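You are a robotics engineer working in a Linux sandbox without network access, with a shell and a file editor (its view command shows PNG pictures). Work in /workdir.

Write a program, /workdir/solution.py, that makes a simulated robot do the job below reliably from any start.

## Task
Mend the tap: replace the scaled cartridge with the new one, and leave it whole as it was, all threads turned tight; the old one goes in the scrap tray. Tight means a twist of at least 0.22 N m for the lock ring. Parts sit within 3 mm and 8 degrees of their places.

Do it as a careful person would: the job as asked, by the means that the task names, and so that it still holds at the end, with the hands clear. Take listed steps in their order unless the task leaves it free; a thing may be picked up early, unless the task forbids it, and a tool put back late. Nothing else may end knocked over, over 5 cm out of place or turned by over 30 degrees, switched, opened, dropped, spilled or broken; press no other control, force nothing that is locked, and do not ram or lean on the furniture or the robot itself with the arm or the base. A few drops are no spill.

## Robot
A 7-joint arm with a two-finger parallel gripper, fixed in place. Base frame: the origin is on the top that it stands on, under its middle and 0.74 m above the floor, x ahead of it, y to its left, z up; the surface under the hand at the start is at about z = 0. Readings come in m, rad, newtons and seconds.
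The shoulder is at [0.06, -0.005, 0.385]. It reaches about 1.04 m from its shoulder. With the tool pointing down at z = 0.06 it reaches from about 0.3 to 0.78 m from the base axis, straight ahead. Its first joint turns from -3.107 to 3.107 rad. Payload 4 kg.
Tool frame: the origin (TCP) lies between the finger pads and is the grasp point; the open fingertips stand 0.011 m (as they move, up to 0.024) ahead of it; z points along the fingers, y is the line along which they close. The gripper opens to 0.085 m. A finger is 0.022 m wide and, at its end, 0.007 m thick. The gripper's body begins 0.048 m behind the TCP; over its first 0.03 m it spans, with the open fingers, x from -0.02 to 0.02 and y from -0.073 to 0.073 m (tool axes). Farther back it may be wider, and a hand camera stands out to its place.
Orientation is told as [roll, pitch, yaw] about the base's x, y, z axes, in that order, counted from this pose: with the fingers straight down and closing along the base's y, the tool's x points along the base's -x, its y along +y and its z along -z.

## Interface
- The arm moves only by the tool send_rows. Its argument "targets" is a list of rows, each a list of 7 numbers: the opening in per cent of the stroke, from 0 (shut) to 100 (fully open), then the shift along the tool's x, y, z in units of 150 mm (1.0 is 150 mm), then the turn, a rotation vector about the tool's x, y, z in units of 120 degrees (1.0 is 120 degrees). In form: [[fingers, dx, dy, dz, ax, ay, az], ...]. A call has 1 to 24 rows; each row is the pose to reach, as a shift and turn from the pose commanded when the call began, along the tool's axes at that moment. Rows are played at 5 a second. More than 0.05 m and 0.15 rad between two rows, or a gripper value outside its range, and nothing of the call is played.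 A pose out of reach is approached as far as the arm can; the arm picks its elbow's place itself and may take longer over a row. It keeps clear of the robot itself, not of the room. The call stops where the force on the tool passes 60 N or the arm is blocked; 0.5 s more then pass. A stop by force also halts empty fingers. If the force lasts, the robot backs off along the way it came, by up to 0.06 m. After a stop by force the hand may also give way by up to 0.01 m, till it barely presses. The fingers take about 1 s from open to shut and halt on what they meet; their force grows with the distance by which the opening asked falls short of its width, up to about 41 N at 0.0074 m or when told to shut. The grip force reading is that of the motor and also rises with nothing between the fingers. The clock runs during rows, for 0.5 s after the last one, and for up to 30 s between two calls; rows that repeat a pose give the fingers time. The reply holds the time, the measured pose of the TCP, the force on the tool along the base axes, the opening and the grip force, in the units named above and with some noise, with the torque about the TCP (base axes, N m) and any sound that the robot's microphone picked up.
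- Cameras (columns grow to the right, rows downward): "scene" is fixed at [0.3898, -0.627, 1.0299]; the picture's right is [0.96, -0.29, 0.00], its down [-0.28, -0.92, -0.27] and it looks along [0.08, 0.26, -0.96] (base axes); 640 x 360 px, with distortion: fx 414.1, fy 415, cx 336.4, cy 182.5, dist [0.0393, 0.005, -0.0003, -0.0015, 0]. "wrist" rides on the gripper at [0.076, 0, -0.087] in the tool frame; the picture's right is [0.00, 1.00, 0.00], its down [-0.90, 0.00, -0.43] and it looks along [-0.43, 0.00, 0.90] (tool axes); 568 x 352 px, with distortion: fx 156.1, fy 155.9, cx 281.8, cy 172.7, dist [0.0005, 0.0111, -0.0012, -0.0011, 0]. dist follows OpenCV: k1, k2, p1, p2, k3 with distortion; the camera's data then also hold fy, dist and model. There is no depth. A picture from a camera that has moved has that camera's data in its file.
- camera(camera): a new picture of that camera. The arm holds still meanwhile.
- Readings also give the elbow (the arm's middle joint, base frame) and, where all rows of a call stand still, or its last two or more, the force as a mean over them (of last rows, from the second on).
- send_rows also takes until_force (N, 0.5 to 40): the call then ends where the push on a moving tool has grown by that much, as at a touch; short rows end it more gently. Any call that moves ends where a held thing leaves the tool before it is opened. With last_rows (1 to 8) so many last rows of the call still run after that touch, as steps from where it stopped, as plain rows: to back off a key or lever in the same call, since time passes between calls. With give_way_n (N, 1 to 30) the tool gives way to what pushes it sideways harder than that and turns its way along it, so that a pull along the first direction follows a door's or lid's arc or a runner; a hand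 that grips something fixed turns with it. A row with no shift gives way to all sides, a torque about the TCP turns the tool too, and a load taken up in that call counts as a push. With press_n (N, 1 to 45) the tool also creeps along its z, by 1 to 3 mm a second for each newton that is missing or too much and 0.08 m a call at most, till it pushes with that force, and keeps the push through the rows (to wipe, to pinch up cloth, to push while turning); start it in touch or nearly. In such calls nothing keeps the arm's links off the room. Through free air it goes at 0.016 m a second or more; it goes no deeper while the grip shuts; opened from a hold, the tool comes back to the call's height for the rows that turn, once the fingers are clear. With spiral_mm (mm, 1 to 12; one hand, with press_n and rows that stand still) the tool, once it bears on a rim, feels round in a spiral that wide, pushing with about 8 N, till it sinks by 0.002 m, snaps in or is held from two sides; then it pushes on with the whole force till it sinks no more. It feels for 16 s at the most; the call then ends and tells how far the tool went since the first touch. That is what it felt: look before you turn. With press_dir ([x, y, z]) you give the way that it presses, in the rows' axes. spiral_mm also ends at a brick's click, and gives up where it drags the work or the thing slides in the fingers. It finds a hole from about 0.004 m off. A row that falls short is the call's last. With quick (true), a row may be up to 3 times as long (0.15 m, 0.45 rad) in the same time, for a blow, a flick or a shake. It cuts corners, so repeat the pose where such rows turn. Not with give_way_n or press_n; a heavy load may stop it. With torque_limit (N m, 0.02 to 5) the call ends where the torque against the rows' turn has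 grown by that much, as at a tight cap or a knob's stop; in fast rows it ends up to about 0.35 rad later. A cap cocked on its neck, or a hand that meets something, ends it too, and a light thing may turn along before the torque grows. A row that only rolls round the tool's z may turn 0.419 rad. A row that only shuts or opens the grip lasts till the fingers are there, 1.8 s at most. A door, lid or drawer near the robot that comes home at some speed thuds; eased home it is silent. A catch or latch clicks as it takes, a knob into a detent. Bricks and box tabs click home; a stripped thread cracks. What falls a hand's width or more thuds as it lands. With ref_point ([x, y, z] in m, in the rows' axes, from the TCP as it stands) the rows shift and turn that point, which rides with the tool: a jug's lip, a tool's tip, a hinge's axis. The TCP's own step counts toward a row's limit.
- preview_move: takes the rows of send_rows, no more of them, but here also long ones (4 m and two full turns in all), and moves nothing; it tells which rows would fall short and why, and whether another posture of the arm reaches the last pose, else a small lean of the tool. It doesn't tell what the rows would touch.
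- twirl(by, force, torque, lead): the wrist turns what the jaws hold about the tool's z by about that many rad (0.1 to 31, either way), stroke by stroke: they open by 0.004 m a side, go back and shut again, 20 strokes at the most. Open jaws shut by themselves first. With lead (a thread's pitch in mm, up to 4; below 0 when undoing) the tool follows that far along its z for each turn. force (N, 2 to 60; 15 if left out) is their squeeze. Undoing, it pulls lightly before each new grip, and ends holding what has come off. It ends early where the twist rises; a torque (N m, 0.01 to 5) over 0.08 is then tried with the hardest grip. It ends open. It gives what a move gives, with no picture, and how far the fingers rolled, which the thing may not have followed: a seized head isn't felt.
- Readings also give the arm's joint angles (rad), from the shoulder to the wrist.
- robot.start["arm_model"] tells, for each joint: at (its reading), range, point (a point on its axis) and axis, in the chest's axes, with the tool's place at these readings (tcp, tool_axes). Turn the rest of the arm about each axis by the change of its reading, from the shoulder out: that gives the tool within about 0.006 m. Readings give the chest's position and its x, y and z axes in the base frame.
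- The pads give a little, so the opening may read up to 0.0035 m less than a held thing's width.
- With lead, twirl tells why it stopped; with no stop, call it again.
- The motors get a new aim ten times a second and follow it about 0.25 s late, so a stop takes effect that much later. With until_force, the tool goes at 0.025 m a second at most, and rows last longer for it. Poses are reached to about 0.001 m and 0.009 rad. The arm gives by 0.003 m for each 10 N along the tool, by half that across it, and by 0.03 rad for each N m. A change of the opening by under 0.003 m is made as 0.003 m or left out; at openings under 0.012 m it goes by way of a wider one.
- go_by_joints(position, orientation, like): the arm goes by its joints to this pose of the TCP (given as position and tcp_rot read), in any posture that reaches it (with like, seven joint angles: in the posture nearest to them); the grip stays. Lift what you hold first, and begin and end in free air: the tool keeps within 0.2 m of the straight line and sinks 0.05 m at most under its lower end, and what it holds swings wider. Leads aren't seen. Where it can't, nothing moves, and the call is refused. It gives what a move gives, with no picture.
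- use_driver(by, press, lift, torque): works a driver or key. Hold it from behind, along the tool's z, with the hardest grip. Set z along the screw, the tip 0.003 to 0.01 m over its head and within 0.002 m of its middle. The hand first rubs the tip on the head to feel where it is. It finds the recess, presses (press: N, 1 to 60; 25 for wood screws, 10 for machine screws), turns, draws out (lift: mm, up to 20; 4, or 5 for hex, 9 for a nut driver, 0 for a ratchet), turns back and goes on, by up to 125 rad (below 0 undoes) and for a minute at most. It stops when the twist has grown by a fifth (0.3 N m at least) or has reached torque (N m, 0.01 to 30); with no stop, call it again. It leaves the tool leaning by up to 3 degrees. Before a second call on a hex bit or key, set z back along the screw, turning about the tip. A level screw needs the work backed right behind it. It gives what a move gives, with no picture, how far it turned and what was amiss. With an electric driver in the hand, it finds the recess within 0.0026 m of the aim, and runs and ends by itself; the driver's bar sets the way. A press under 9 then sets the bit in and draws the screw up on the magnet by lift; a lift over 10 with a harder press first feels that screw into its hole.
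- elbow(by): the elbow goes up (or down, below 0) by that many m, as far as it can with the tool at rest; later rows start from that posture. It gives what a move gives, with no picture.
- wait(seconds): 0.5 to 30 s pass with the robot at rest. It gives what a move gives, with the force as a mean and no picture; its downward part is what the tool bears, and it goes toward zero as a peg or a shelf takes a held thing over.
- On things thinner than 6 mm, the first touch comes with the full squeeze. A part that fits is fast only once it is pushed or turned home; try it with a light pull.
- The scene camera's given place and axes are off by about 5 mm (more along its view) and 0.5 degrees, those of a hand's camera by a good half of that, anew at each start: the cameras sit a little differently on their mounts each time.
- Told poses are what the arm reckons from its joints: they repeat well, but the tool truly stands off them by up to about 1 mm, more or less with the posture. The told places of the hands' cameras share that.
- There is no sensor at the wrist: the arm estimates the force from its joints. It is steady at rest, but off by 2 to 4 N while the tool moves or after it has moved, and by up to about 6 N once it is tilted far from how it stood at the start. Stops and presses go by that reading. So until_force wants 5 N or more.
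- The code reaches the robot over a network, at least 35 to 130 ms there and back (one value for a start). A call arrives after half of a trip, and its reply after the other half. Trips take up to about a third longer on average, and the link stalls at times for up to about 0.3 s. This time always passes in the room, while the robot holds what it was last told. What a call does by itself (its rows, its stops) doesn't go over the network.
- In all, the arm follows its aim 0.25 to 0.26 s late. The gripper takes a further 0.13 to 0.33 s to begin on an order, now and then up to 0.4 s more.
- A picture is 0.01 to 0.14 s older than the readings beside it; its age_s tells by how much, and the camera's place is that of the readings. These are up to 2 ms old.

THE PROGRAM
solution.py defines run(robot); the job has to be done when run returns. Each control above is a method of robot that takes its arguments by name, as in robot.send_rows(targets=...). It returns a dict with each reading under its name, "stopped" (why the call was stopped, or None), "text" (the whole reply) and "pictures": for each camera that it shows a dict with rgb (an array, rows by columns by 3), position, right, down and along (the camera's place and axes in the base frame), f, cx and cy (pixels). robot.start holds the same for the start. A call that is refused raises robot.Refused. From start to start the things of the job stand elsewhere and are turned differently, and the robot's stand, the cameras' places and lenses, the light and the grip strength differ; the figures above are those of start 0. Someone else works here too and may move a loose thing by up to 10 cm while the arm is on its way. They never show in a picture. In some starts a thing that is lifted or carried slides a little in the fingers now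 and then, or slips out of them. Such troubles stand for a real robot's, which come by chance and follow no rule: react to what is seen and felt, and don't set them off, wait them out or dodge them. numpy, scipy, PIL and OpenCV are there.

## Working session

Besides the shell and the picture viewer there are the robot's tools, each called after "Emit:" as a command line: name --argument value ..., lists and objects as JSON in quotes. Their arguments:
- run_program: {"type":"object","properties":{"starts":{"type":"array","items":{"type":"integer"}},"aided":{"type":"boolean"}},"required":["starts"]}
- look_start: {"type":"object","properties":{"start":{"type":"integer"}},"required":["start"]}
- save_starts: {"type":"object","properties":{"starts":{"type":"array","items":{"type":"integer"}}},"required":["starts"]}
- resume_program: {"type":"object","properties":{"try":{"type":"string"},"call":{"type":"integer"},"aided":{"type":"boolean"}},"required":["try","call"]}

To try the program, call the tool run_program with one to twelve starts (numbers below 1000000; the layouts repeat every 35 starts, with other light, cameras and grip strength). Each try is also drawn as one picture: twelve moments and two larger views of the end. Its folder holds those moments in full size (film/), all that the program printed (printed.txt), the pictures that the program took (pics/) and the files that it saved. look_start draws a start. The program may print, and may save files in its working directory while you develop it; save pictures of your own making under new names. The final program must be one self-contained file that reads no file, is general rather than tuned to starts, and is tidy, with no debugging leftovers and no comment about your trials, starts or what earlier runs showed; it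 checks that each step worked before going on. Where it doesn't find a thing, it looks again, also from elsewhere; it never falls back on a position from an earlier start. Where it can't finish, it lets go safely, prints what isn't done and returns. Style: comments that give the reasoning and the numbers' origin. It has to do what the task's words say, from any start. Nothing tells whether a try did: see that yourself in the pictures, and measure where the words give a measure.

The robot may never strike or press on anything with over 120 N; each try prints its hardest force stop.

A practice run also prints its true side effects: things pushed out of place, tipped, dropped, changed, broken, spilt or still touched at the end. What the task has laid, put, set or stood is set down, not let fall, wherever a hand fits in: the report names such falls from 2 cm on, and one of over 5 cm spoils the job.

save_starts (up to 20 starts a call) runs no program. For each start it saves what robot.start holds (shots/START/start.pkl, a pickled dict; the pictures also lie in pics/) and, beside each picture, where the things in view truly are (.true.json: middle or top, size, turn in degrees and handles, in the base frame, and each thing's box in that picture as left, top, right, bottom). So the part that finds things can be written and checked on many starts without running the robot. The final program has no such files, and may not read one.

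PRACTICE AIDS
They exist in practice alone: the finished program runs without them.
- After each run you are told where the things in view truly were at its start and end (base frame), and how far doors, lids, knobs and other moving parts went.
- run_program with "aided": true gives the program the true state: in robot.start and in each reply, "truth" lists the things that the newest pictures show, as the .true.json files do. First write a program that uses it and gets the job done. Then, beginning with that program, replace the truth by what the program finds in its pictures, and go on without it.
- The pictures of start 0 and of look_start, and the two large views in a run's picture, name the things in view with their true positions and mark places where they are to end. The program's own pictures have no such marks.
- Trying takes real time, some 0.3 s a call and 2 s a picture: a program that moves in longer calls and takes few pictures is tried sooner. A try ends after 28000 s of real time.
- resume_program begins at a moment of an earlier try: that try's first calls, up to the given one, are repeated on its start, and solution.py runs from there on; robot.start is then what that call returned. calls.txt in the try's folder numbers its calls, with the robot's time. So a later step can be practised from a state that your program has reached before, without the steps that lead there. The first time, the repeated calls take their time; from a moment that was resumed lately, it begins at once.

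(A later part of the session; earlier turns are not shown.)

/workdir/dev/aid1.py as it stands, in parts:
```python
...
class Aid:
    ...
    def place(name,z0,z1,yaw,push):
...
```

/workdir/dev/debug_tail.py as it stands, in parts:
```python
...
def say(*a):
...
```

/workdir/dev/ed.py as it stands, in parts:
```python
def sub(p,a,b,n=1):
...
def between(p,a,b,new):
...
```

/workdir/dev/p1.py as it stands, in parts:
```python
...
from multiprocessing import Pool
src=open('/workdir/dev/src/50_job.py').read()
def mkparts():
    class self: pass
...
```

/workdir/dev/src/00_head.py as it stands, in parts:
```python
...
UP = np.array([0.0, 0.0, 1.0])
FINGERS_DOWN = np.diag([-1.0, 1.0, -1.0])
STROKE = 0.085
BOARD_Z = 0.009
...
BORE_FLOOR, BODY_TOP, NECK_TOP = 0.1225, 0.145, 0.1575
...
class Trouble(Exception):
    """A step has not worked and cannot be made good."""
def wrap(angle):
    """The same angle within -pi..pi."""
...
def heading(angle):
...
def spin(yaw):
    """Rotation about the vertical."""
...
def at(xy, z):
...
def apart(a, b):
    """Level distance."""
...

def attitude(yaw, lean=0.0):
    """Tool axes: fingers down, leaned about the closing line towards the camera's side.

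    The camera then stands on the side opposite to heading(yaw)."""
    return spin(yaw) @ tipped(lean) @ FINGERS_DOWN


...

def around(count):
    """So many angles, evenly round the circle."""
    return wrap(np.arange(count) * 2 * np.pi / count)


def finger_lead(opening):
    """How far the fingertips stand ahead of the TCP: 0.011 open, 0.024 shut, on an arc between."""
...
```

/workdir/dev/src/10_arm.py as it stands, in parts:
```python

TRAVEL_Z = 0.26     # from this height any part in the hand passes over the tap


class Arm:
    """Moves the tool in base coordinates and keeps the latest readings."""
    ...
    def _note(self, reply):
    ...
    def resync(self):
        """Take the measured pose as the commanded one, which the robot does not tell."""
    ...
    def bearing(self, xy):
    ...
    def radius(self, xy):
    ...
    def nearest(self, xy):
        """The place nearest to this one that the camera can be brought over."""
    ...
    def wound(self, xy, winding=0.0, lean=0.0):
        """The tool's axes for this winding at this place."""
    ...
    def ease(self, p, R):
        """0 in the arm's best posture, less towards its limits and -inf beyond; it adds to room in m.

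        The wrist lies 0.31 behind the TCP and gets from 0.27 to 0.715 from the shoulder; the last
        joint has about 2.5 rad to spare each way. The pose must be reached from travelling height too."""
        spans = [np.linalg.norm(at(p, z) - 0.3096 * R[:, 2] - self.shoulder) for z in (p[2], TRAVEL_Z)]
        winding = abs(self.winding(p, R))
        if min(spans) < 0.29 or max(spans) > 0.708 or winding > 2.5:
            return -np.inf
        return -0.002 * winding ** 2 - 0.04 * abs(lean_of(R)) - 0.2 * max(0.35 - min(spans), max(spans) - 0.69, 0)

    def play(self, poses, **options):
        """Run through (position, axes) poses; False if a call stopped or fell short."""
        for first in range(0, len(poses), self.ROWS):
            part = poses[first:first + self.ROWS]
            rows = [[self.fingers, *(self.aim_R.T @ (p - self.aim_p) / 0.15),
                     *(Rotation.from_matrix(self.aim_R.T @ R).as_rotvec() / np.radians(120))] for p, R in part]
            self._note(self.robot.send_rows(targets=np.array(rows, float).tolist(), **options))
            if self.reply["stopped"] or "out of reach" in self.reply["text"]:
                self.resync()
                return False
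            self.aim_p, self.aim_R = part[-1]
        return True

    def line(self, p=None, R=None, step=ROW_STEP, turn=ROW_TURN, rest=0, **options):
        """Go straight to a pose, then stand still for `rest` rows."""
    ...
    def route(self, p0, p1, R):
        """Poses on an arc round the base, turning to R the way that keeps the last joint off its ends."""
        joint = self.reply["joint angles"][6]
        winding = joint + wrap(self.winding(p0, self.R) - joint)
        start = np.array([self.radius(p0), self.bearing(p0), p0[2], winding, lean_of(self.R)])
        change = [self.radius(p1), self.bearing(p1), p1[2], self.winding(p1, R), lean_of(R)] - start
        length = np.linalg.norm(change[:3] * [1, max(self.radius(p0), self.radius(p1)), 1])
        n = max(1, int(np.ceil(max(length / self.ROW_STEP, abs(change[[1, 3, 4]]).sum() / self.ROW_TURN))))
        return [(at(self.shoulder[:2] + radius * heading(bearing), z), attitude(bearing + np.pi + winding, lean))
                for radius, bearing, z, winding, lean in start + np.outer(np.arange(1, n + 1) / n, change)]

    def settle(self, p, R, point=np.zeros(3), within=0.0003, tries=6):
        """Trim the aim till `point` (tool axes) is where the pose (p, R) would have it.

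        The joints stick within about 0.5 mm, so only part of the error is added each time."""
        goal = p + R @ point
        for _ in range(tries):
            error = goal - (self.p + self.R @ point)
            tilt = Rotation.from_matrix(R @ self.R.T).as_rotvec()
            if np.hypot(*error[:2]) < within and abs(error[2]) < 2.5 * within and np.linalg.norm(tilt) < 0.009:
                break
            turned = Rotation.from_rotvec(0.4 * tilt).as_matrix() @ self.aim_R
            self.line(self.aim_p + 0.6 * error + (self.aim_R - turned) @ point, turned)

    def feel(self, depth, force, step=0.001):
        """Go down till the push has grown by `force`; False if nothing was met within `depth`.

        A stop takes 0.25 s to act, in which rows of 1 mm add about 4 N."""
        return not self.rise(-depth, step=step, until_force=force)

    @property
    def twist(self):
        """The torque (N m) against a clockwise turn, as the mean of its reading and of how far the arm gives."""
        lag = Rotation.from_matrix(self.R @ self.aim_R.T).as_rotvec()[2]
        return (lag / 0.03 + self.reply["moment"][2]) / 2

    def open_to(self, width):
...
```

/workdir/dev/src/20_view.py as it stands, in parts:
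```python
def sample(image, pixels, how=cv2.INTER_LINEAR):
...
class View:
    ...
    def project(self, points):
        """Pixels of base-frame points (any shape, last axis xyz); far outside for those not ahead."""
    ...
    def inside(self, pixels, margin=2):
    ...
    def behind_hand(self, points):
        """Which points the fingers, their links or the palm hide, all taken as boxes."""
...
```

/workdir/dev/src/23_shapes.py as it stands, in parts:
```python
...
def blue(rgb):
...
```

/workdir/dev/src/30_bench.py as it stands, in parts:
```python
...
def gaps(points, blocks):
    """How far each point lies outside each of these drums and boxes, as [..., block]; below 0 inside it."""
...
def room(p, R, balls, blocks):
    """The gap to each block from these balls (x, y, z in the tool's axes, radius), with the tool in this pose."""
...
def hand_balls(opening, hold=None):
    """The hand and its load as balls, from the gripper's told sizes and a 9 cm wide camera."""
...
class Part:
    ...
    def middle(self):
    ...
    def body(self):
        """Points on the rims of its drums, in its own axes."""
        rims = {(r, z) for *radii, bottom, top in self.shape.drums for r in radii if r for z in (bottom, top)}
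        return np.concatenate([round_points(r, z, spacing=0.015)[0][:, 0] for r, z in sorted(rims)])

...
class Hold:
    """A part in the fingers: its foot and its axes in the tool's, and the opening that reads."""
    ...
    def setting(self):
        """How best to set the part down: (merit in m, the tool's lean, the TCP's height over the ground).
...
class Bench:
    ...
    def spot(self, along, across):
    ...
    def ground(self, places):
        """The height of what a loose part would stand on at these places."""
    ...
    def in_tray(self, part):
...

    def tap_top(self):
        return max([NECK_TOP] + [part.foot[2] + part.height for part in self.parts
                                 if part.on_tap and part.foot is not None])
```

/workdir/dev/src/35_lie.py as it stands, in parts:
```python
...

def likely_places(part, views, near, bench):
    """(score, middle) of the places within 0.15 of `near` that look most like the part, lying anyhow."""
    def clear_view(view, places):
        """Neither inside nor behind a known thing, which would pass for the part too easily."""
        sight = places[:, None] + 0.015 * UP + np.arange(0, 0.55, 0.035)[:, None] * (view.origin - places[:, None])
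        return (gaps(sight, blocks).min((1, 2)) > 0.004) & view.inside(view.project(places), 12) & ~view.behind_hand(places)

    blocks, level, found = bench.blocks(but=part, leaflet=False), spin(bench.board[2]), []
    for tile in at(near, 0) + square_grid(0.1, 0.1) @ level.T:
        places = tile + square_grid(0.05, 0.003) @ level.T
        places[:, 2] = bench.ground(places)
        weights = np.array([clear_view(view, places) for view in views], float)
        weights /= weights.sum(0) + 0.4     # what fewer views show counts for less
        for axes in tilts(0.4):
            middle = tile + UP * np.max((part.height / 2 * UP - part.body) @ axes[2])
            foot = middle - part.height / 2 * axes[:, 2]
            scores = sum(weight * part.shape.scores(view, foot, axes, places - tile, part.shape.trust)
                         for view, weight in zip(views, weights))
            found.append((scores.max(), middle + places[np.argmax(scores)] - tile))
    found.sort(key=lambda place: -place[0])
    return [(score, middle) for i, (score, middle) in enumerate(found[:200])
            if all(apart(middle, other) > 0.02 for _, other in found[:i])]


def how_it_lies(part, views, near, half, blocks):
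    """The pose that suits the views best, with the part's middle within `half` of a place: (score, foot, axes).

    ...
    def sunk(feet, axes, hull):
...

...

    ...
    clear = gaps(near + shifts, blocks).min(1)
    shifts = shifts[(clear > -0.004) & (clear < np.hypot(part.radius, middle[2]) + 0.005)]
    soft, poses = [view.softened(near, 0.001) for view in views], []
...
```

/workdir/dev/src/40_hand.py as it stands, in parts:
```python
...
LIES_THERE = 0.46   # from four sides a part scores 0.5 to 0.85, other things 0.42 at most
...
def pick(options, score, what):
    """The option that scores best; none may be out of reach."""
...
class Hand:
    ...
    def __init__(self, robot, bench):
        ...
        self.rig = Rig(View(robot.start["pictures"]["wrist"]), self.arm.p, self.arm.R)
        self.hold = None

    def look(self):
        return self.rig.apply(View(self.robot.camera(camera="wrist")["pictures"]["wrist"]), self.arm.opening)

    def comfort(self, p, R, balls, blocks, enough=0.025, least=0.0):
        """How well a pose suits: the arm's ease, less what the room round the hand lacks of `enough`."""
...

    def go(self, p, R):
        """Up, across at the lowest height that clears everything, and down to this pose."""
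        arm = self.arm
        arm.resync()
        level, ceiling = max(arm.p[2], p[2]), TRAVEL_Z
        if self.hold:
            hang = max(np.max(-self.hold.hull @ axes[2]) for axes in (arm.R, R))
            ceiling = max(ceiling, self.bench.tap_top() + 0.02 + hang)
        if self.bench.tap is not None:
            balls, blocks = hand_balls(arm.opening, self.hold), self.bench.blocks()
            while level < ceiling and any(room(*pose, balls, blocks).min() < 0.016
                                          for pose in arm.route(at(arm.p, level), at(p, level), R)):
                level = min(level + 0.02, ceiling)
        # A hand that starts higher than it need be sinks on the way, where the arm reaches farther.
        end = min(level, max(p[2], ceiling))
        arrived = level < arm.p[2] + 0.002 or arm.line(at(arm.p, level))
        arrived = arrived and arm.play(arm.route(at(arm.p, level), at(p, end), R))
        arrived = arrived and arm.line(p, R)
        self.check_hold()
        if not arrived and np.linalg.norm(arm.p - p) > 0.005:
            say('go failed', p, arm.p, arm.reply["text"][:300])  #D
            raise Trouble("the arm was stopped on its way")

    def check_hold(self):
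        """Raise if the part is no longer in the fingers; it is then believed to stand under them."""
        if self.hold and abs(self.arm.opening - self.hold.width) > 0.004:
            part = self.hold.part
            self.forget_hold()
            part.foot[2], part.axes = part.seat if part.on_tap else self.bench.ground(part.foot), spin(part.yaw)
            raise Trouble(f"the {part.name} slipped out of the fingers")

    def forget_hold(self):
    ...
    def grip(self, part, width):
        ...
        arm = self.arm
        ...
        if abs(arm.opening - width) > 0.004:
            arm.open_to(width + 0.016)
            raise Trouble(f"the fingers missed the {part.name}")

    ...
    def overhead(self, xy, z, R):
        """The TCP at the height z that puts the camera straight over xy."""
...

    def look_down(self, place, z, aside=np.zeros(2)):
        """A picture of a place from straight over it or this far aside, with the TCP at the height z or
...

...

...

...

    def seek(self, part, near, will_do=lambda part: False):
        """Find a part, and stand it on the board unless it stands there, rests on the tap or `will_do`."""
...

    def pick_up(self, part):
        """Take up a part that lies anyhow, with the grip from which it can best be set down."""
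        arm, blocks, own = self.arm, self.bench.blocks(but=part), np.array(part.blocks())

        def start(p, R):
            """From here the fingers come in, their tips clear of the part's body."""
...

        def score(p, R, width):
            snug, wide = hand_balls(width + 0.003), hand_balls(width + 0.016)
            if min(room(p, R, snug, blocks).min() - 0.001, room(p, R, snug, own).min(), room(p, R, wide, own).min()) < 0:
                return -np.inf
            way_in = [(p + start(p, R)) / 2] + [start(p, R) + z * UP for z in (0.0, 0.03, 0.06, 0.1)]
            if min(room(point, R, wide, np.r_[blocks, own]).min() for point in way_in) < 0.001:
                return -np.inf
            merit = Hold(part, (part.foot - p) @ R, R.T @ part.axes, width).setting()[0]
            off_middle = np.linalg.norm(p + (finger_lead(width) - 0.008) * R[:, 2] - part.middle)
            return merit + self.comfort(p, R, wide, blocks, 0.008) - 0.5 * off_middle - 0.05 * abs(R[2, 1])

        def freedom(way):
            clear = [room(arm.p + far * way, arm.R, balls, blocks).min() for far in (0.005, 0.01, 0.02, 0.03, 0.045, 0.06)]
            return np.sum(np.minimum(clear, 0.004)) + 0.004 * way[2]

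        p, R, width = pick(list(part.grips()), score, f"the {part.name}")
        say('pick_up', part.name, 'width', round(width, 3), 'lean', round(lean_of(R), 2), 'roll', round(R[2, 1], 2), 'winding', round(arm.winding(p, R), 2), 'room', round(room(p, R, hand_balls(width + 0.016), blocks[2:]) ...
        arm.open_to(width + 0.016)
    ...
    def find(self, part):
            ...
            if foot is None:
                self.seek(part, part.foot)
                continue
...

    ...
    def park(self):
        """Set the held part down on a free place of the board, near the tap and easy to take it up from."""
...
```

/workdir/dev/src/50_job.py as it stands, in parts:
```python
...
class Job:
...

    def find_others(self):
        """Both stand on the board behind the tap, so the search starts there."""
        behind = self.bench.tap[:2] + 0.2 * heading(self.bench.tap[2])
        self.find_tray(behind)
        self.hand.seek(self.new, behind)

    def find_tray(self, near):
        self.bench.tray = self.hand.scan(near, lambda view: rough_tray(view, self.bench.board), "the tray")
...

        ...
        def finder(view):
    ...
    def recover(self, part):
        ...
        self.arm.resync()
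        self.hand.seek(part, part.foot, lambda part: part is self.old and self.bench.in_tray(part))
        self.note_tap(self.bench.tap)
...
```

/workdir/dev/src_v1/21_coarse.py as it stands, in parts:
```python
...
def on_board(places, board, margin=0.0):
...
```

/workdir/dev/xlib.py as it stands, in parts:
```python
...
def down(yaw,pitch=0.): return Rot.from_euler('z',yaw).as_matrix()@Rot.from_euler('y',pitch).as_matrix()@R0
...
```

View /workdir/pics/z.png

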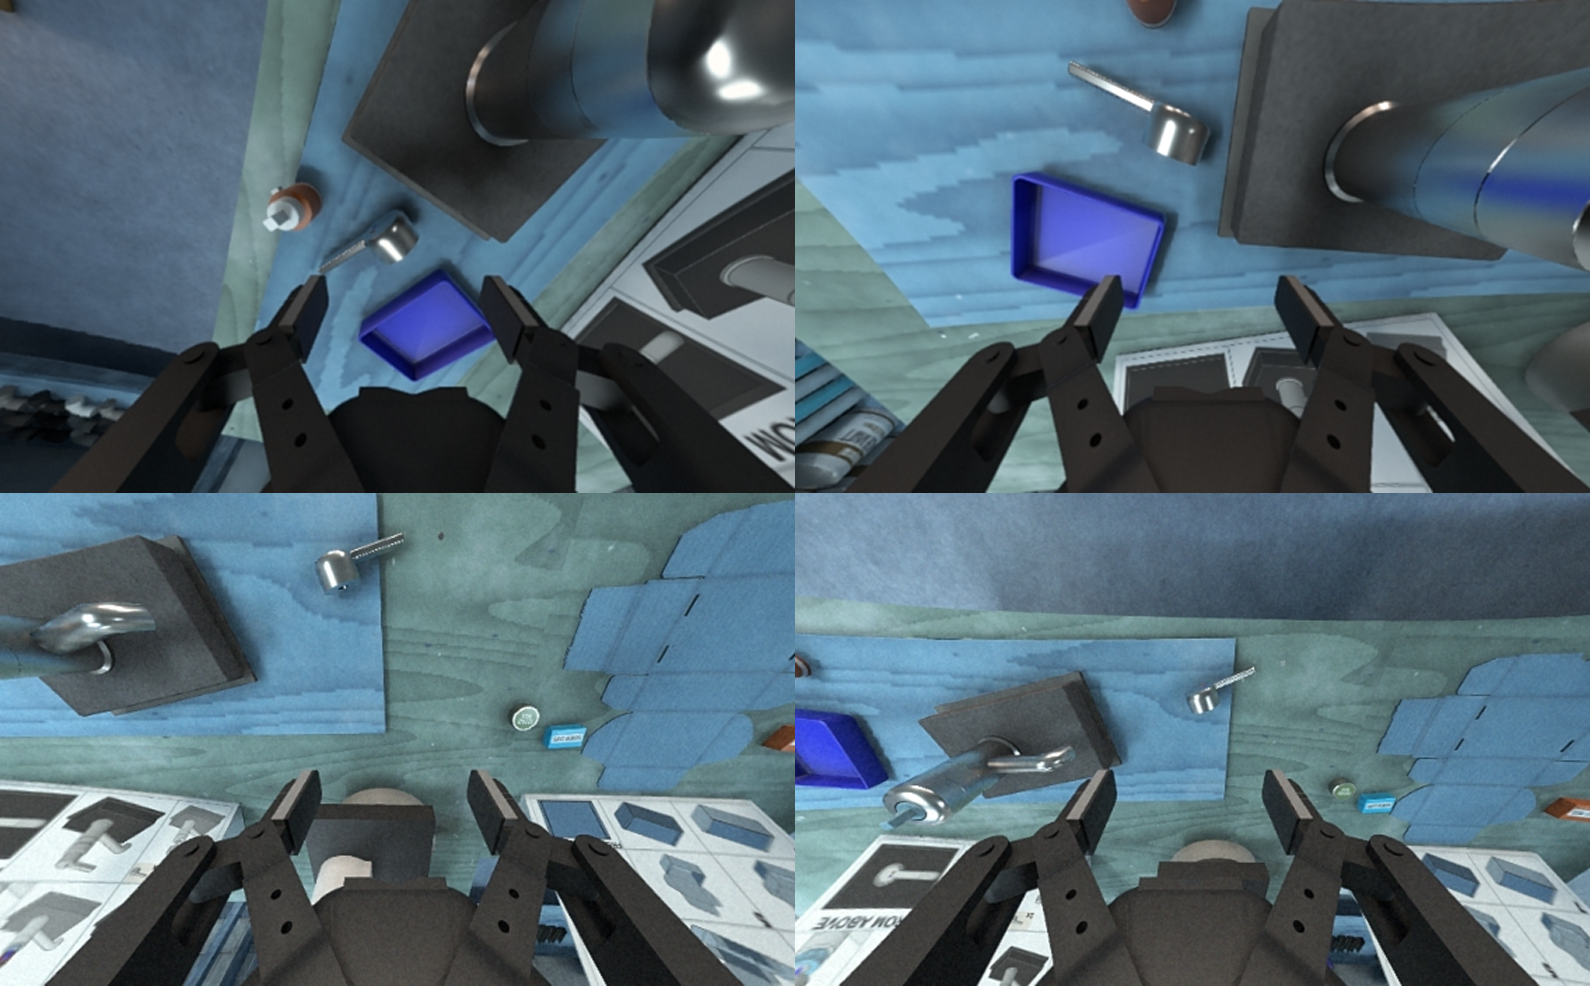

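```bash
cd /workdir; python3 - <<'E'
exec(open('dev/ed.py').read())
between('00_head.py','def attitude(','def around(','''def attitude(yaw, lean=0.0, roll=0.0):
    """Tool axes: fingers down, leaned about the closing line towards the camera's side; `roll` slopes that line.

    The camera then stands on the side opposite to heading(yaw)."""
    return Rotation.from_euler("ZXY", [yaw, roll, lean]).as_matrix() @ FINGERS_DOWN


def yaw_of(R):
    return np.arctan2(-R[0, 1], R[1, 1])


def lean_of(R):
    return np.arctan2(R[2, 0], -R[2, 2])


def roll_of(R):
    return np.arcsin(np.clip(R[2, 1], -1, 1))


''')
sub('10_arm.py','''TRAVEL_Z = 0.26     # from this height any part in the hand passes over the tap
''','''TRAVEL_Z = 0.26     # from this height any part in the hand passes over the tap
SWING_Z = 0.33      # and from this one in a move by the joints, which may sink by 0.05
FAR_LEAN = 0.65     # leaned farther, the hand may pass the forearm's line, where the wrist flips over
''')
between('10_arm.py','        spans = [np.linalg','    def play(','''        wrist, top = p - 0.3096 * R[:, 2] - self.shoulder, SWING_Z if lean_of(R) > FAR_LEAN else TRAVEL_Z
        near, far = np.hypot(*wrist[:2]), max(np.linalg.norm(wrist), np.linalg.norm(wrist + (top - p[2]) * UP))
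        winding = abs(self.winding(p, R))
        if near < 0.285 or far > 0.708 or winding > 2.5:
            return -np.inf
        return -0.002 * winding ** 2 - 0.04 * abs(lean_of(R)) - 0.2 * max(0.35 - near, far - 0.69, 0)

''')
between('10_arm.py','        joint = self.reply["joint angles"][6]','    def settle(','''        joint = self.reply["joint angles"][6]
        winding = joint + wrap(self.winding(p0, self.R) - joint)
        start = np.array([self.radius(p0), self.bearing(p0), p0[2], winding, lean_of(self.R), roll_of(self.R)])
        change = [self.radius(p1), self.bearing(p1), p1[2], self.winding(p1, R), lean_of(R), roll_of(R)] - start
        length = np.linalg.norm(change[:3] * [1, max(self.radius(p0), self.radius(p1)), 1])
        n = max(1, int(np.ceil(max(length / self.ROW_STEP, abs(change[[1, 3, 4, 5]]).sum() / self.ROW_TURN))))
        return [(at(self.shoulder[:2] + radius * heading(bearing), z), attitude(bearing + np.pi + winding, *slopes))
                for radius, bearing, z, winding, *slopes in start + np.outer(np.arange(1, n + 1) / n, change)]

    def swing(self, xy, R):
        """Go by the joints to a pose over this place, in the posture nearest to elbow up and wrist bent down."""
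        turn = Rotation.from_matrix(R @ FINGERS_DOWN).as_euler("xyz")
        like = np.array([self.bearing(xy), 0.5, 0, 1.7, 0, 0.9, self.winding(xy, R)])
        before = self.reply["joint angles"]  #D
        self._note(self.robot.go_by_joints(position=at(xy, SWING_Z).tolist(), orientation=turn.tolist(), like=like.tolist()))
        say('swing', np.round(before, 1), np.round(self.reply["joint angles"], 1))  #D
        self.resync()
        return not self.reply["stopped"]

    @property
    def contorted(self):
        """Whether rows from here could wind the wrist up: leaned far, flipped over, or with the elbow out aside."""
        _, _, swivel, _, twist, bend, _ = self.reply["joint angles"]
        return lean_of(self.R) > FAR_LEAN or (bend < 0 and abs(twist) > 0.5) or abs(swivel) > 1.3

    def straighten(self):
        """Rise, and go back to the usual posture, half way out."""
        self.resync()
        self.line(at(self.p, max(self.p[2], SWING_Z)))
        xy = self.shoulder[:2] + 0.48 * heading(self.bearing(self.p))
        return self.p[2] > SWING_Z - 0.02 and self.swing(xy, self.wound(xy))

''')
between('40_hand.py','    def go(self, p, R):','    def check_hold(','''    def go(self, p, R):
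        """Up, across and down to this pose."""
        arm = self.arm
        arm.resync()
        if lean_of(R) > FAR_LEAN:
            arrived = arm.straighten() and arm.swing(p, R) and arm.line(p, R)
        else:
            arrived = (not arm.contorted or arm.straighten()) and self.cross(p, R) and arm.line(p, R)
        self.check_hold()
        if not arrived and np.linalg.norm(arm.p - p) > 0.005:
            say('go failed', p, arm.p, arm.reply["joint angles"])  #D
            raise Trouble("the arm was stopped on its way")

    def cross(self, p, R):
        """Bring the tool over this pose, at the lowest height that clears everything."""
        arm = self.arm
        level, ceiling = max(arm.p[2], p[2]), TRAVEL_Z
        if self.hold:
            hang = max(np.max(-self.hold.hull @ axes[2]) for axes in (arm.R, R))
            ceiling = max(ceiling, self.bench.tap_top() + 0.02 + hang)
        if self.bench.tap is not None:
            balls, blocks = hand_balls(arm.opening, self.hold), self.bench.blocks()
            while level < ceiling and any(room(*pose, balls, blocks).min() < 0.016
                                          for pose in arm.route(at(arm.p, level), at(p, level), R)):
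                level = min(level + 0.02, ceiling)
        if level > arm.p[2] + 0.002 and not arm.line(at(arm.p, level)):
            return False
        # A hand that starts higher than it need be sinks on the way, where the arm reaches farther.
        return arm.play(arm.route(at(arm.p, level), at(p, min(level, max(p[2], ceiling))), R))

''')
between('40_hand.py','    def look_down(self','    def seek(self','''    def outlook(self, place, z, aside=np.zeros(2)):
        """A pose to see a place from straight over it or this far aside, with the TCP at the height z or
        as little above as will do."""
        arm, balls, blocks = self.arm, hand_balls(self.arm.opening, self.hold), self.bench.blocks()

        def score(p, R):
            way = place - p - R @ self.rig.place
            in_view = way @ R @ self.rig.axes[2] > np.cos(0.7) * np.linalg.norm(way)
            turn = abs(arm.winding(p, R) - arm.winding(arm.p, arm.R)) if aside.any() else 0.0
            return self.comfort(p, R, balls, blocks, least=0.012) - 0.2 * p[2] - 0.002 * turn if in_view else -np.inf

        axes = [arm.wound(place, winding, lean) for winding in around(12) for lean in (0.0, 0.3)]
        spots = [(arm.nearest(place[:2] + share * aside), min(z + more, 0.3))
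                 for more, share in ((0.0, 1), (0.04, 1), (0.08, 1), (0.12, 0.5), (0.18, 0))]
        return pick([(self.overhead(*spot, R), R) for R in axes for spot in spots], score, "a place to look from")

    def look_down(self, place, z, aside=np.zeros(2)):
        self.go(*self.outlook(place, z, aside))
        return self.look()

    def scan(self, near, finder, what):
        """Look along the board, first near the given place, till finder(view) gives something."""
        others = sorted((self.bench.spot(along, 0) for along in (-0.28, 0.0, 0.28)), key=lambda xy: apart(xy, near))
        for aside in (np.zeros(2), 0.1 * heading(0.0), 0.1 * heading(2.1), 0.1 * heading(4.2)):
            for xy in [near] + others:
                found = finder(self.look_down(at(xy, BOARD_Z), TRAVEL_Z, aside))
                if found is not None:
                    return found
        raise Trouble(f"{what} is nowhere to be seen")

    def overview(self):
        """Pictures of the whole board, each time from the same poses so that they can be compared."""
        self.arm.open_to(STROKE)
        if not self.outlooks:
            spots = [(-0.3, -0.08), (-0.05, -0.08), (0.2, -0.08), (0.3, 0.08), (0.05, 0.08), (-0.2, 0.08)]
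            self.outlooks = [self.outlook(at(self.bench.spot(*spot), BOARD_Z), TRAVEL_Z) for spot in spots]
        views = []
        for pose in self.outlooks:
            self.go(*pose)
            views.append(self.look())
        self.untouched = self.untouched or views
        return views

    def inspect(self, part, near, half=0.024):
        """Look closely at a place, from three sides and from above, and note the part's pose if it lies there."""
        z, sides = min(near[2] + 0.095, TRAVEL_Z), self.arm.bearing(near) + np.array([-2.1, 0.0, 2.1])
        self.arm.open_to(STROKE)
        views = [self.look_down(near, z, 0.07 * heading(side)) for side in sides] + [self.look_down(near, z)]
        score, foot, axes = how_it_lies(part, views, near, half, self.bench.blocks(but=part, leaflet=False))
        say('inspect', part.name, near, half, 'score', round(score, 2), 'middle', foot + axes @ [-0.032 * bool(part.handle), 0, part.height / 2], 'tilt', round(np.degrees(np.arccos(axes[2, 2]))))  #D
        if score > LIES_THERE:
            part.foot, part.axes, part.on_tap = foot, axes, apart(foot, self.bench.tap) < 0.004
        return score > LIES_THERE

    def locate(self, part):
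        """Find a part wherever and however it lies; on the tap first, if it was last seen about there."""
        bench = self.bench
        over_tap = at(bench.tap, bench.tap_top(but=part) - 0.005 if part.handle else NECK_TOP + 0.018)
        was_at_tap = part.foot is not None and apart(part.foot, bench.tap) < 0.06
        if was_at_tap and self.inspect(part, over_tap, 0.036):
            return
        likely = likely_places(part, self.overview(), self.untouched, bench)
        if any(self.inspect(part, place) for place in likely) or self.inspect(part, over_tap, 0.036):
            return
        raise Trouble(f"the {part.name} is nowhere to be seen")

''')
between('40_hand.py','    def seek(self','    def pick_up(','''    def seek(self, part, will_do=lambda part: False):
        """Find a part, and stand it on the board unless it stands there, rests on the tap or `will_do`."""
        self.locate(part)
        for _ in range(6):
            upright = part.axes[2, 2] > np.cos(0.11)
            if upright and (part.rests or abs(part.foot[2] - BOARD_Z) < 0.003 and not self.bench.in_tray(part)):
                part.axes = spin(part.yaw)
                return
            if will_do(part):
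                return
            self.pick_up(part)
            self.park()
            if not self.inspect(part, part.middle):
                self.locate(part)
        raise Trouble(f"the {part.name} will not stand")

''')
sub('40_hand.py','self.seek(part, part.foot)','self.seek(part)')
sub('40_hand.py','''        self.hold = None

    def look(self)''','''        self.hold = None
        self.outlooks, self.untouched = [], []      # the overview's poses, and its first pictures
        self.tried = []                             # grips that were tried on fallen parts

    def look(self)''')
between('40_hand.py','        def score(p, R, width):','        def freedom(way)','''        def score(p, R, width):
            snug, wide = hand_balls(width + 0.003), hand_balls(width + 0.016)
            ease = min(arm.ease(p, R), arm.ease(start(p, R), R))
            if ease == -np.inf or min(room(p, R, snug, own).min(), room(p, R, wide, own).min()) < 0:
                return -np.inf
            way_in = [(p + start(p, R)) / 2] + [start(p, R) + z * UP for z in (0.0, 0.03, 0.06, 0.1)]
            clear = np.min([room(p, R, snug, others)] + [room(point, R, wide, others) for point in [p] + way_in], 0)
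            if clear.min() < 0.001 or min(room(point, R, wide, own).min() for point in way_in) < 0.001:
                return -np.inf
            merit = Hold(part, (part.foot - p) @ R, R.T @ part.axes, width).setting()[0]
            off_middle = np.linalg.norm(p + (finger_lead(width) - 0.008) * R[:, 2] - part.middle)
            # Poses are known to 2 or 3 mm, so a tight grip is no better than one that needs a second go.
            tight = 3 * max(0.005 - clear[:2].min(), 0) + 25 * max(0.008 - clear[2:].min(), 0)
            failed = sum(np.linalg.norm(p - old_p) < 0.025 and np.trace(R.T @ old_R) > 2.7 for old_p, old_R in self.tried)
            return merit + ease - tight - 0.5 * off_middle - 0.05 * abs(roll_of(R)) - 0.12 * failed

''')
sub('40_hand.py','''        arm, blocks, own = self.arm, self.bench.blocks(but=part), np.array(part.blocks())
''','''        arm, blocks, own = self.arm, self.bench.blocks(but=part), np.array(part.blocks())
        others = np.r_[blocks, own[len(part.shape.drums):]]     # a handle is in the way like anything else
''')
sub('40_hand.py','''        arm.open_to(width + 0.016)
        self.go(start(p, R), R)''','''        self.tried.append((p, R))
        arm.open_to(width + 0.016)
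        self.go(start(p, R), R)''')
sub('40_hand.py',"room(p, R, hand_balls(width + 0.016), blocks[2:]).min()","room(p, R, hand_balls(width + 0.016), others[2:]).min()")
sub('50_job.py','self.hand.seek(self.new, behind)','self.hand.seek(self.new)')
sub('50_job.py','self.hand.seek(part, part.foot, lambda','self.hand.seek(part, lambda')
between('50_job.py','    def find_others(self)','    def find_tray(','''    def find_others(self):
        """The tray stands behind the tap, so the search starts there."""
        self.find_tray(self.bench.tap[:2] + 0.2 * heading(self.bench.tap[2]))
        self.hand.seek(self.new)

''')
between('30_bench.py','    def tap_top(self)',None,'''    def tap_top(self, but=None):
        return max([NECK_TOP] + [part.foot[2] + part.height for part in self.parts if part.on_tap and part is not but])
''')
sub('30_bench.py','''        """Points on the rims of its drums, in its own axes."""
        rims = {(r, z) for *radii, bottom, top in self.shape.drums for r in radii if r for z in (bottom, top)}
''','''        """Points on the rims of its drums and inside their walls, in its own axes."""
        rims = {(r, z) for *radii, bottom, top in self.shape.drums for r in radii if r for z in (bottom, top)}
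        rims |= {((bore + r) / 2, (bottom + top) / 2) for bore, r, bottom, top in self.shape.drums}
''')
between('35_lie.py','def likely_places(','def how_it_lies(','''def likely_places(part, views, earlier, bench):
    """The few places on and round the board where the part may lie, the likeliest first.

    The new cartridge gives itself away by its blue. Chrome only mirrors what lies round it, so the other
    parts are sought where the views differ from earlier ones, taken from the same poses."""
    def levels(view):
        return np.log(sample(cv2.GaussianBlur(view.rgb, (0, 0), 1.0), view.project(places)) + 15)

    grid = np.moveaxis(np.mgrid[-0.54:0.54:0.004, -0.26:0.26:0.004, 0:1], 0, -1)[:, :, 0]
    places = at(bench.board, 0) + grid @ spin(bench.board[2]).T
    places[..., 2] = bench.ground(places) + 0.014
    blocks, votes, voters = bench.blocks(but=part, leaflet=False)[2:], 0, 0
    for view, old in zip(views, earlier):
        # A known thing must not pass for the part, so no place inside or behind one counts.
        clear = view.inside(view.project(places)) & ~view.behind_hand(places)
        for share in np.arange(0, 0.6, 0.04):
            clear[clear] = gaps(places[clear] + share * (view.origin - places[clear]), blocks).min(1) > 0.004
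        if part.shape.tint is blue:
            sign = sample(view.tinted(blue), view.project(places))
        else:       # grain makes up to 0.05 of the difference
            sign = np.clip(abs(levels(view) - levels(old)).max(-1) / 0.15 - 0.4, 0, 1)
        weight = clear / np.sum((view.origin - places) ** 2, -1) * 0.15
        votes, voters = votes + weight * sign, voters + weight
    scores = ndimage.gaussian_filter(votes / (voters + 0.3), 2.5)
    scores *= np.where(on_board(places[..., :2], bench.board, 0.02), 1.0, 0.7)
    peaks = (scores == ndimage.maximum_filter(scores, 13)) & (scores > 0.12)
    say('likely', [(round(float(s), 2), m.round(3).tolist()) for s, m in sorted(zip(scores[peaks], places[peaks]), key=lambda x: -x[0])[:4]])  #D
    return places[peaks][np.argsort(-scores[peaks])][:4] + 0.008 * UP


''')
sub('35_lie.py','''    shifts = shifts[(clear > -0.004) & (clear < np.hypot(part.radius, middle[2]) + 0.005)]''','''    hollow = part.shape.drums[0][0]
    shifts = shifts[(clear > -0.004 - hollow) & (clear < np.hypot(part.radius, middle[2]) + 0.005)]''')
E
grep -n "part.foot is not None\|foot is None" dev/src/*.py | head; python3 dev/build.py "DROPS=2" "RATE={'lev':.5,'shr':.3,'loc':.3,'sca':.3,'new':.3}" "SALT=1"; cat dev/p1.py | head -40
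```

```text
dev/src/30_bench.py:189:            if part is not but and part.foot is not None:
dev/src/40_hand.py:179:        was_at_tap = part.foot is not None and apart(part.foot, bench.tap) < 0.06
dev/src/40_hand.py:263:            if foot is None:
dev/src/40_hand.py:375:        if foot is None:
dev/src/50_job.py:156:        if foot is None:
2007 lines
exec(open('/workdir/dev/samples.py').read())
import time
from multiprocessing import Pool
src=open('/workdir/dev/src/50_job.py').read()
def mkparts():
    class self: pass
    import textwrap
    exec(textwrap.dedent(src[src.index('        self.lever = Part('):src.index('        self.robot, self.bench =')]),globals(),{'self':self})
    return [self.lever,self.shroud,self.ring,self.old,self.new]
def bench_of(s):
    P=mkparts(); b=Bench(P); b.tap,b.board,b.tray=s['D']['tap'],s['D']['board'],s['D']['tray']
    k=[p.name for p in P].index(s['name'])
    for p in P[k+1:4]: p.foot,p.yaw=at(b.tap,p.seat),b.tap[2]
    return b,P[k]
S=samples('/workdir/runs/02[57]*')
SOFT=float(__import__('os').environ.get('SOFT',SOFT))
def one(i):
    s=S[i]; t0=time.time(); b,part=bench_of(s); views=s['views'][1:5]
    c=s['c']+np.random.default_rng(i).normal(0,.004,3); half=.02
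    if s['c'][2]>.13: c,half=at(b.tap,.18),.036
    elif part.handle: half=.044
    sc,f,R=how_it_lies(part,views,c,half,b.blocks(part,False)); h=part.height
    mid=f+R@([-.032,0,h/2] if part.handle else [0,0,h/2])
    other=[x[0] for x in _DBG[1:] if np.linalg.norm(x[1]-f)>.008 or x[2][:,2]@R[:,2]<.95]
    e=np.degrees(np.arccos(R[2,2]))-s['tilt']; err=(mid-s['c'])*1000
    bad=abs(e)>6 or abs(err).max()>3.5
    rank=[k for k,x in enumerate(_DBG[0]) if np.linalg.norm(x[1]-f)<.008 and x[2][:,2]@R[:,2]>.95][:1]
    txt=f"{s['name'][:5]} {i} tilt {s['tilt']} e{e:.0f} {abs(err).max():.0f}mm s {sc:.2f}/{max(other+[0]):.2f} r{rank} t{time.time()-t0:.0f}{' BAD' if bad else ''}"
    return txt,f,R
if __name__=='__main__':
    I=[i for i,s in enumerate(S) if len(sys.argv)<2 or s['name'][:5] in sys.argv[1:] or str(i) in sys.argv[1:]]
    with Pool(2) as p: res=p.map(one,I,1)
    print(' | '.join(sorted(r[0] for r in res)))
    pickle.dump(dict(zip(I,res)),open('/tmp/res.pkl','wb'))
```

Emit:
run_program --starts '[0,2,4,5,6,8,9,10]' --aided true

```text
start 0: the program ran to its end; ended at 840 s after 573 calls; force stops 0; side effects: none; picture: runs/029_start0/film.png
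truly, at the start (base frame, m): mixer tap middle [0.324, -0.374, 0.083], turned 15.0 degrees; cartridge middle [0.612, -0.478, 0.043], turned 104.0 degrees; dome shroud middle [0.353, -0.366, 0.158], turned 15.0 degrees; tap lever middle [0.322, -0.374, 0.188], turned 15.0 degrees; scrap tray top [0.652, -0.35, 0.013], turned 172.0 degrees; mixer tap leaflet middle [0.515, -0.005, 0.133], turned -9.0 degrees; mixer tap kit board middle [0.417, -0.372, 0.005], turned 2.0 degrees
truly, at the end (base frame, m): mixer tap middle [0.325, -0.374, 0.083], turned 15.0 degrees; dome shroud middle [0.354, -0.366, 0.158], turned 20.0 degrees; tap lever middle [0.322, -0.374, 0.188], turned 14.0 degrees; scaled cartridge middle [0.652, -0.348, 0.047], turned 29.0 degrees; scrap tray top [0.652, -0.35, 0.013], turned 172.0 degrees; mixer tap kit board middle [0.417, -0.372, 0.005], turned 2.0 degrees; scrap tray middle [0.652, -0.35, 0.023], turned 172.0 degrees
take the lever off: the lever slipped out of the fingers
put the new cartridge in: the new cartridge slipped out of the fingers
The tap is mended, and the scaled cartridge stands in the tray.

start 2: the program ran to its end; ended at 295 s after 177 calls; force stops 0; side effects: none; picture: runs/029_start2/film.png
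truly, at the start (base frame, m): mixer tap middle [0.098, -0.534, 0.083], turned -42.0 degrees; cartridge middle [0.058, -0.691, 0.043], turned -172.0 degrees; dome shroud middle [0.12, -0.554, 0.158], turned -42.0 degrees; tap lever middle [0.097, -0.532, 0.188], turned -42.0 degrees; scrap tray top [0.225, -0.801, 0.013], turned 13.0 degrees; mixer tap kit board middle [0.101, -0.565, 0.005], turned -46.0 degrees
truly, at the end (base frame, m): mixer tap middle [0.098, -0.534, 0.083], turned -42.0 degrees; cartridge middle [0.058, -0.691, 0.043], turned -172.0 degrees; dome shroud middle [0.12, -0.554, 0.158], turned -42.0 degrees; tap lever middle [-0.222, -0.409, 0.027], turned -33.0 degrees; scaled cartridge middle [0.119, -0.555, 0.157], turned -42.0 degrees; scrap tray top [0.225, -0.801, 0.013], turned 13.0 degrees
take the lever off: the lever slipped out of the fingers
take the lever off: it found no way there; nothing moved
take the lever off: it found no way there; nothing moved
take the lever off: it found no way there; nothing moved
take the lever off: it found no way there; nothing moved
take the lever off: it found no way there; nothing moved
take the lever off: it found no way there; nothing moved
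take the lever off: it found no way there; nothing moved
Not done: take the lever off; take the shroud off; take the lock ring off; put the scaled cartridge in the tray; put the new cartridge in; screw the lock ring tight; snap the shroud on; snap the lever on.

start 4: the program ran to its end; ended at 977 s after 611 calls; force stops 0; side effects: none; picture: runs/029_start4/film.png
truly, at the start (base frame, m): mixer tap middle [0.073, -0.457, 0.083], turned -35.0 degrees; cartridge middle [0.126, -0.713, 0.043], turned -2.0 degrees; dome shroud middle [0.098, -0.474, 0.158], turned -35.0 degrees; tap lever middle [0.071, -0.456, 0.188], turned -35.0 degrees; scrap tray top [0.337, -0.707, 0.013], turned -46.0 degrees; mixer tap kit board middle [0.099, -0.492, 0.005], turned -46.0 degrees
truly, at the end (base frame, m): mixer tap middle [0.073, -0.457, 0.083], turned -35.0 degrees; dome shroud middle [0.098, -0.474, 0.158], turned -34.0 degrees; tap lever middle [0.072, -0.456, 0.188], turned -36.0 degrees; scaled cartridge middle [0.334, -0.71, 0.047], turned -15.0 degrees; scrap tray top [0.337, -0.707, 0.013], turned -46.0 degrees; mixer tap kit board middle [0.099, -0.492, 0.005], turned -46.0 degrees; mixer tap leaflet middle [0.342, -0.306, 0.133], turned -45.0 degrees
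take the lever off: the lever slipped out of the fingers
take the lever off: it found no way there; nothing moved
take the lever off: it found no way there; nothing moved
take the lever off: it found no way there; nothing moved
take the lock ring off: the lock ring slipped out of the fingers
The tap is mended, and the scaled cartridge stands in the tray.

start 5: the program ran to its end; ended at 1212 s after 769 calls; force stops 0; side effects: none; picture: runs/029_start5/film.png
truly, at the start (base frame, m): mixer tap middle [0.085, -0.479, 0.083], turned -53.0 degrees; cartridge middle [0.123, -0.683, 0.043], turned -79.0 degrees; dome shroud middle [0.103, -0.504, 0.158], turned -53.0 degrees; tap lever middle [0.084, -0.478, 0.188], turned -53.0 degrees; scrap tray top [0.315, -0.618, 0.013], turned 21.0 degrees; mixer tap leaflet middle [0.351, -0.296, 0.133], turned -38.0 degrees
truly, at the end (base frame, m): mixer tap middle [0.085, -0.48, 0.083], turned -54.0 degrees; dome shroud middle [0.103, -0.504, 0.158], turned -61.0 degrees; tap lever middle [0.084, -0.478, 0.188], turned -54.0 degrees; scaled cartridge middle [0.318, -0.618, 0.047], turned -44.0 degrees; scrap tray top [0.315, -0.618, 0.013], turned 21.0 degrees; mixer tap kit board middle [0.154, -0.522, 0.005], turned -45.0 degrees; scrap tray middle [0.315, -0.618, 0.023], turned 21.0 degrees; mixer tap leaflet middle [0.351, -0.296, 0.133], turned -38.0 degrees
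put the new cartridge in: the new cartridge slipped out of the fingers
put the new cartridge in: the fingers missed the new cartridge
put the new cartridge in: the new cartridge slipped out of the fingers
put the new cartridge in: the new cartridge slipped out of the fingers
The tap is mended, and the scaled cartridge stands in the tray.

start 6: the program ran to its end; ended at 550 s after 290 calls; force stops 0; side effects: none; picture: runs/029_start6/film.png
truly, at the start (base frame, m): mixer tap middle [0.054, -0.48, 0.083], turned -48.0 degrees; cartridge middle [0.105, -0.676, 0.043], turned 116.0 degrees; dome shroud middle [0.074, -0.502, 0.158], turned -48.0 degrees; tap lever middle [0.053, -0.478, 0.188], turned -48.0 degrees; scrap tray top [0.296, -0.701, 0.013], turned -43.0 degrees; mixer tap leaflet middle [0.336, -0.325, 0.133], turned -34.0 degrees; mixer tap kit board middle [0.047, -0.498, 0.005], turned -43.0 degrees
truly, at the end (base frame, m): mixer tap middle [0.054, -0.48, 0.083], turned -48.0 degrees; cartridge middle [0.105, -0.676, 0.043], turned 116.0 degrees; dome shroud middle [0.074, -0.502, 0.158], turned -48.0 degrees; tap lever middle [-0.243, -0.394, 0.027], turned -34.0 degrees; scaled cartridge middle [0.073, -0.503, 0.157], turned -48.0 degrees; scrap tray top [0.296, -0.701, 0.013], turned -43.0 degrees; mixer tap kit board middle [0.047, -0.498, 0.005], turned -43.0 degrees
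take the lever off: the lever slipped out of the fingers
take the lever off: the lever slipped out of the fingers
take the lever off: it found no way there; nothing moved
take the lever off: it found no way there; nothing moved
take the lever off: it found no way there; nothing moved
take the lever off: it found no way there; nothing moved
take the lever off: it found no way there; nothing moved
take the lever off: it found no way there; nothing moved
Not done: take the lever off; take the shroud off; take the lock ring off; put the scaled cartridge in the tray; put the new cartridge in; screw the lock ring tight; snap the shroud on; snap the lever on.

start 8: the program ran to its end; ended at 1220 s after 733 calls; force stops 0; side effects: mixer lever on the floor; picture: runs/029_start8/film.png
truly, at the start (base frame, m): mixer tap middle [0.063, -0.475, 0.083], turned -37.0 degrees; cartridge middle [0.196, -0.618, 0.043], turned -25.0 degrees; dome shroud middle [0.087, -0.493, 0.158], turned -37.0 degrees; tap lever middle [0.061, -0.474, 0.188], turned -37.0 degrees; scrap tray top [0.13, -0.742, 0.013], turned 30.0 degrees
truly, at the end (base frame, m): mixer tap middle [0.063, -0.475, 0.083], turned -37.0 degrees; cartridge middle [0.196, -0.618, 0.043], turned -25.0 degrees; lock ring middle [0.087, -0.493, 0.155], turned -37.0 degrees; dome shroud middle [0.087, -0.493, 0.158], turned -37.0 degrees; scaled cartridge middle [0.086, -0.494, 0.157], turned -37.0 degrees; scrap tray top [0.13, -0.742, 0.013], turned 30.0 degrees; mixer tap kit board middle [0.045, -0.485, 0.005], turned -45.0 degrees; mixer tap leaflet middle [0.289, -0.266, 0.133], turned -33.0 degrees
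take the lever off: the lever slipped out of the fingers
take the lever off: the lever slipped out of the fingers
take the lever off: the lever is nowhere to be seen
take the lever off: the lever is nowhere to be seen
take the lever off: the lever is nowhere to be seen
take the lever off: the lever is nowhere to be seen
take the lever off: the lever is nowhere to be seen
take the lever off: the lever is nowhere to be seen
Not done: take the lever off; take the shroud off; take the lock ring off; put the scaled cartridge in the tray; put the new cartridge in; screw the lock ring tight; snap the shroud on; snap the lever on.

start 9: the program ran to its end; ended at 925 s after 629 calls; force stops 0; side effects: none; picture: runs/029_start9/film.png
truly, at the start (base frame, m): mixer tap middle [0.665, -0.154, 0.083], turned 134.0 degrees; cartridge middle [0.512, -0.012, 0.043], turned 143.0 degrees; dome shroud middle [0.644, -0.132, 0.158], turned 134.0 degrees; tap lever middle [0.666, -0.156, 0.188], turned 134.0 degrees; scrap tray top [0.383, 0.134, 0.013], turned 132.0 degrees; scrap tray middle [0.383, 0.134, 0.023], turned 132.0 degrees
truly, at the end (base frame, m): mixer tap middle [0.665, -0.154, 0.083], turned 134.0 degrees; dome shroud middle [0.644, -0.132, 0.158], turned 134.0 degrees; tap lever middle [0.667, -0.155, 0.188], turned 134.0 degrees; scaled cartridge middle [0.379, 0.14, 0.047], turned -180.0 degrees; scrap tray top [0.383, 0.134, 0.013], turned 132.0 degrees; mixer tap kit board middle [0.613, -0.088, 0.005], turned 132.0 degrees; mixer tap leaflet middle [0.375, -0.29, 0.133], turned 142.0 degrees
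screw the lock ring tight: the lock ring slipped out of the fingers
screw the lock ring tight: the lock ring slipped out of the fingers
The tap is mended, and the scaled cartridge stands in the tray.

start 10: the program ran to its end; ended at 935 s after 601 calls; force stops 0; side effects: none; picture: runs/029_start10/film.png
truly, at the start (base frame, m): mixer tap middle [0.003, -0.463, 0.083], turned -35.0 degrees; cartridge middle [0.102, -0.614, 0.043], turned -35.0 degrees; dome shroud middle [0.027, -0.481, 0.158], turned -35.0 degrees; tap lever middle [0.001, -0.462, 0.188], turned -35.0 degrees; scrap tray top [0.289, -0.733, 0.013], turned -47.0 degrees; mixer tap leaflet middle [0.364, -0.319, 0.133], turned -55.0 degrees
truly, at the end (base frame, m): mixer tap middle [0.003, -0.464, 0.083], turned -35.0 degrees; dome shroud middle [0.027, -0.481, 0.158], turned -35.0 degrees; tap lever middle [0.001, -0.462, 0.188], turned -37.0 degrees; scaled cartridge middle [0.289, -0.736, 0.047], turned -16.0 degrees; scrap tray top [0.289, -0.733, 0.013], turned -47.0 degrees; mixer tap kit board middle [0.055, -0.514, 0.005], turned -47.0 degrees; mixer tap leaflet middle [0.364, -0.319, 0.133], turned -55.0 degrees
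take the lever off: the lever slipped out of the fingers
take the lock ring off: the lock ring slipped out of the fingers
The tap is mended, and the scaled cartridge stands in the tray.
```

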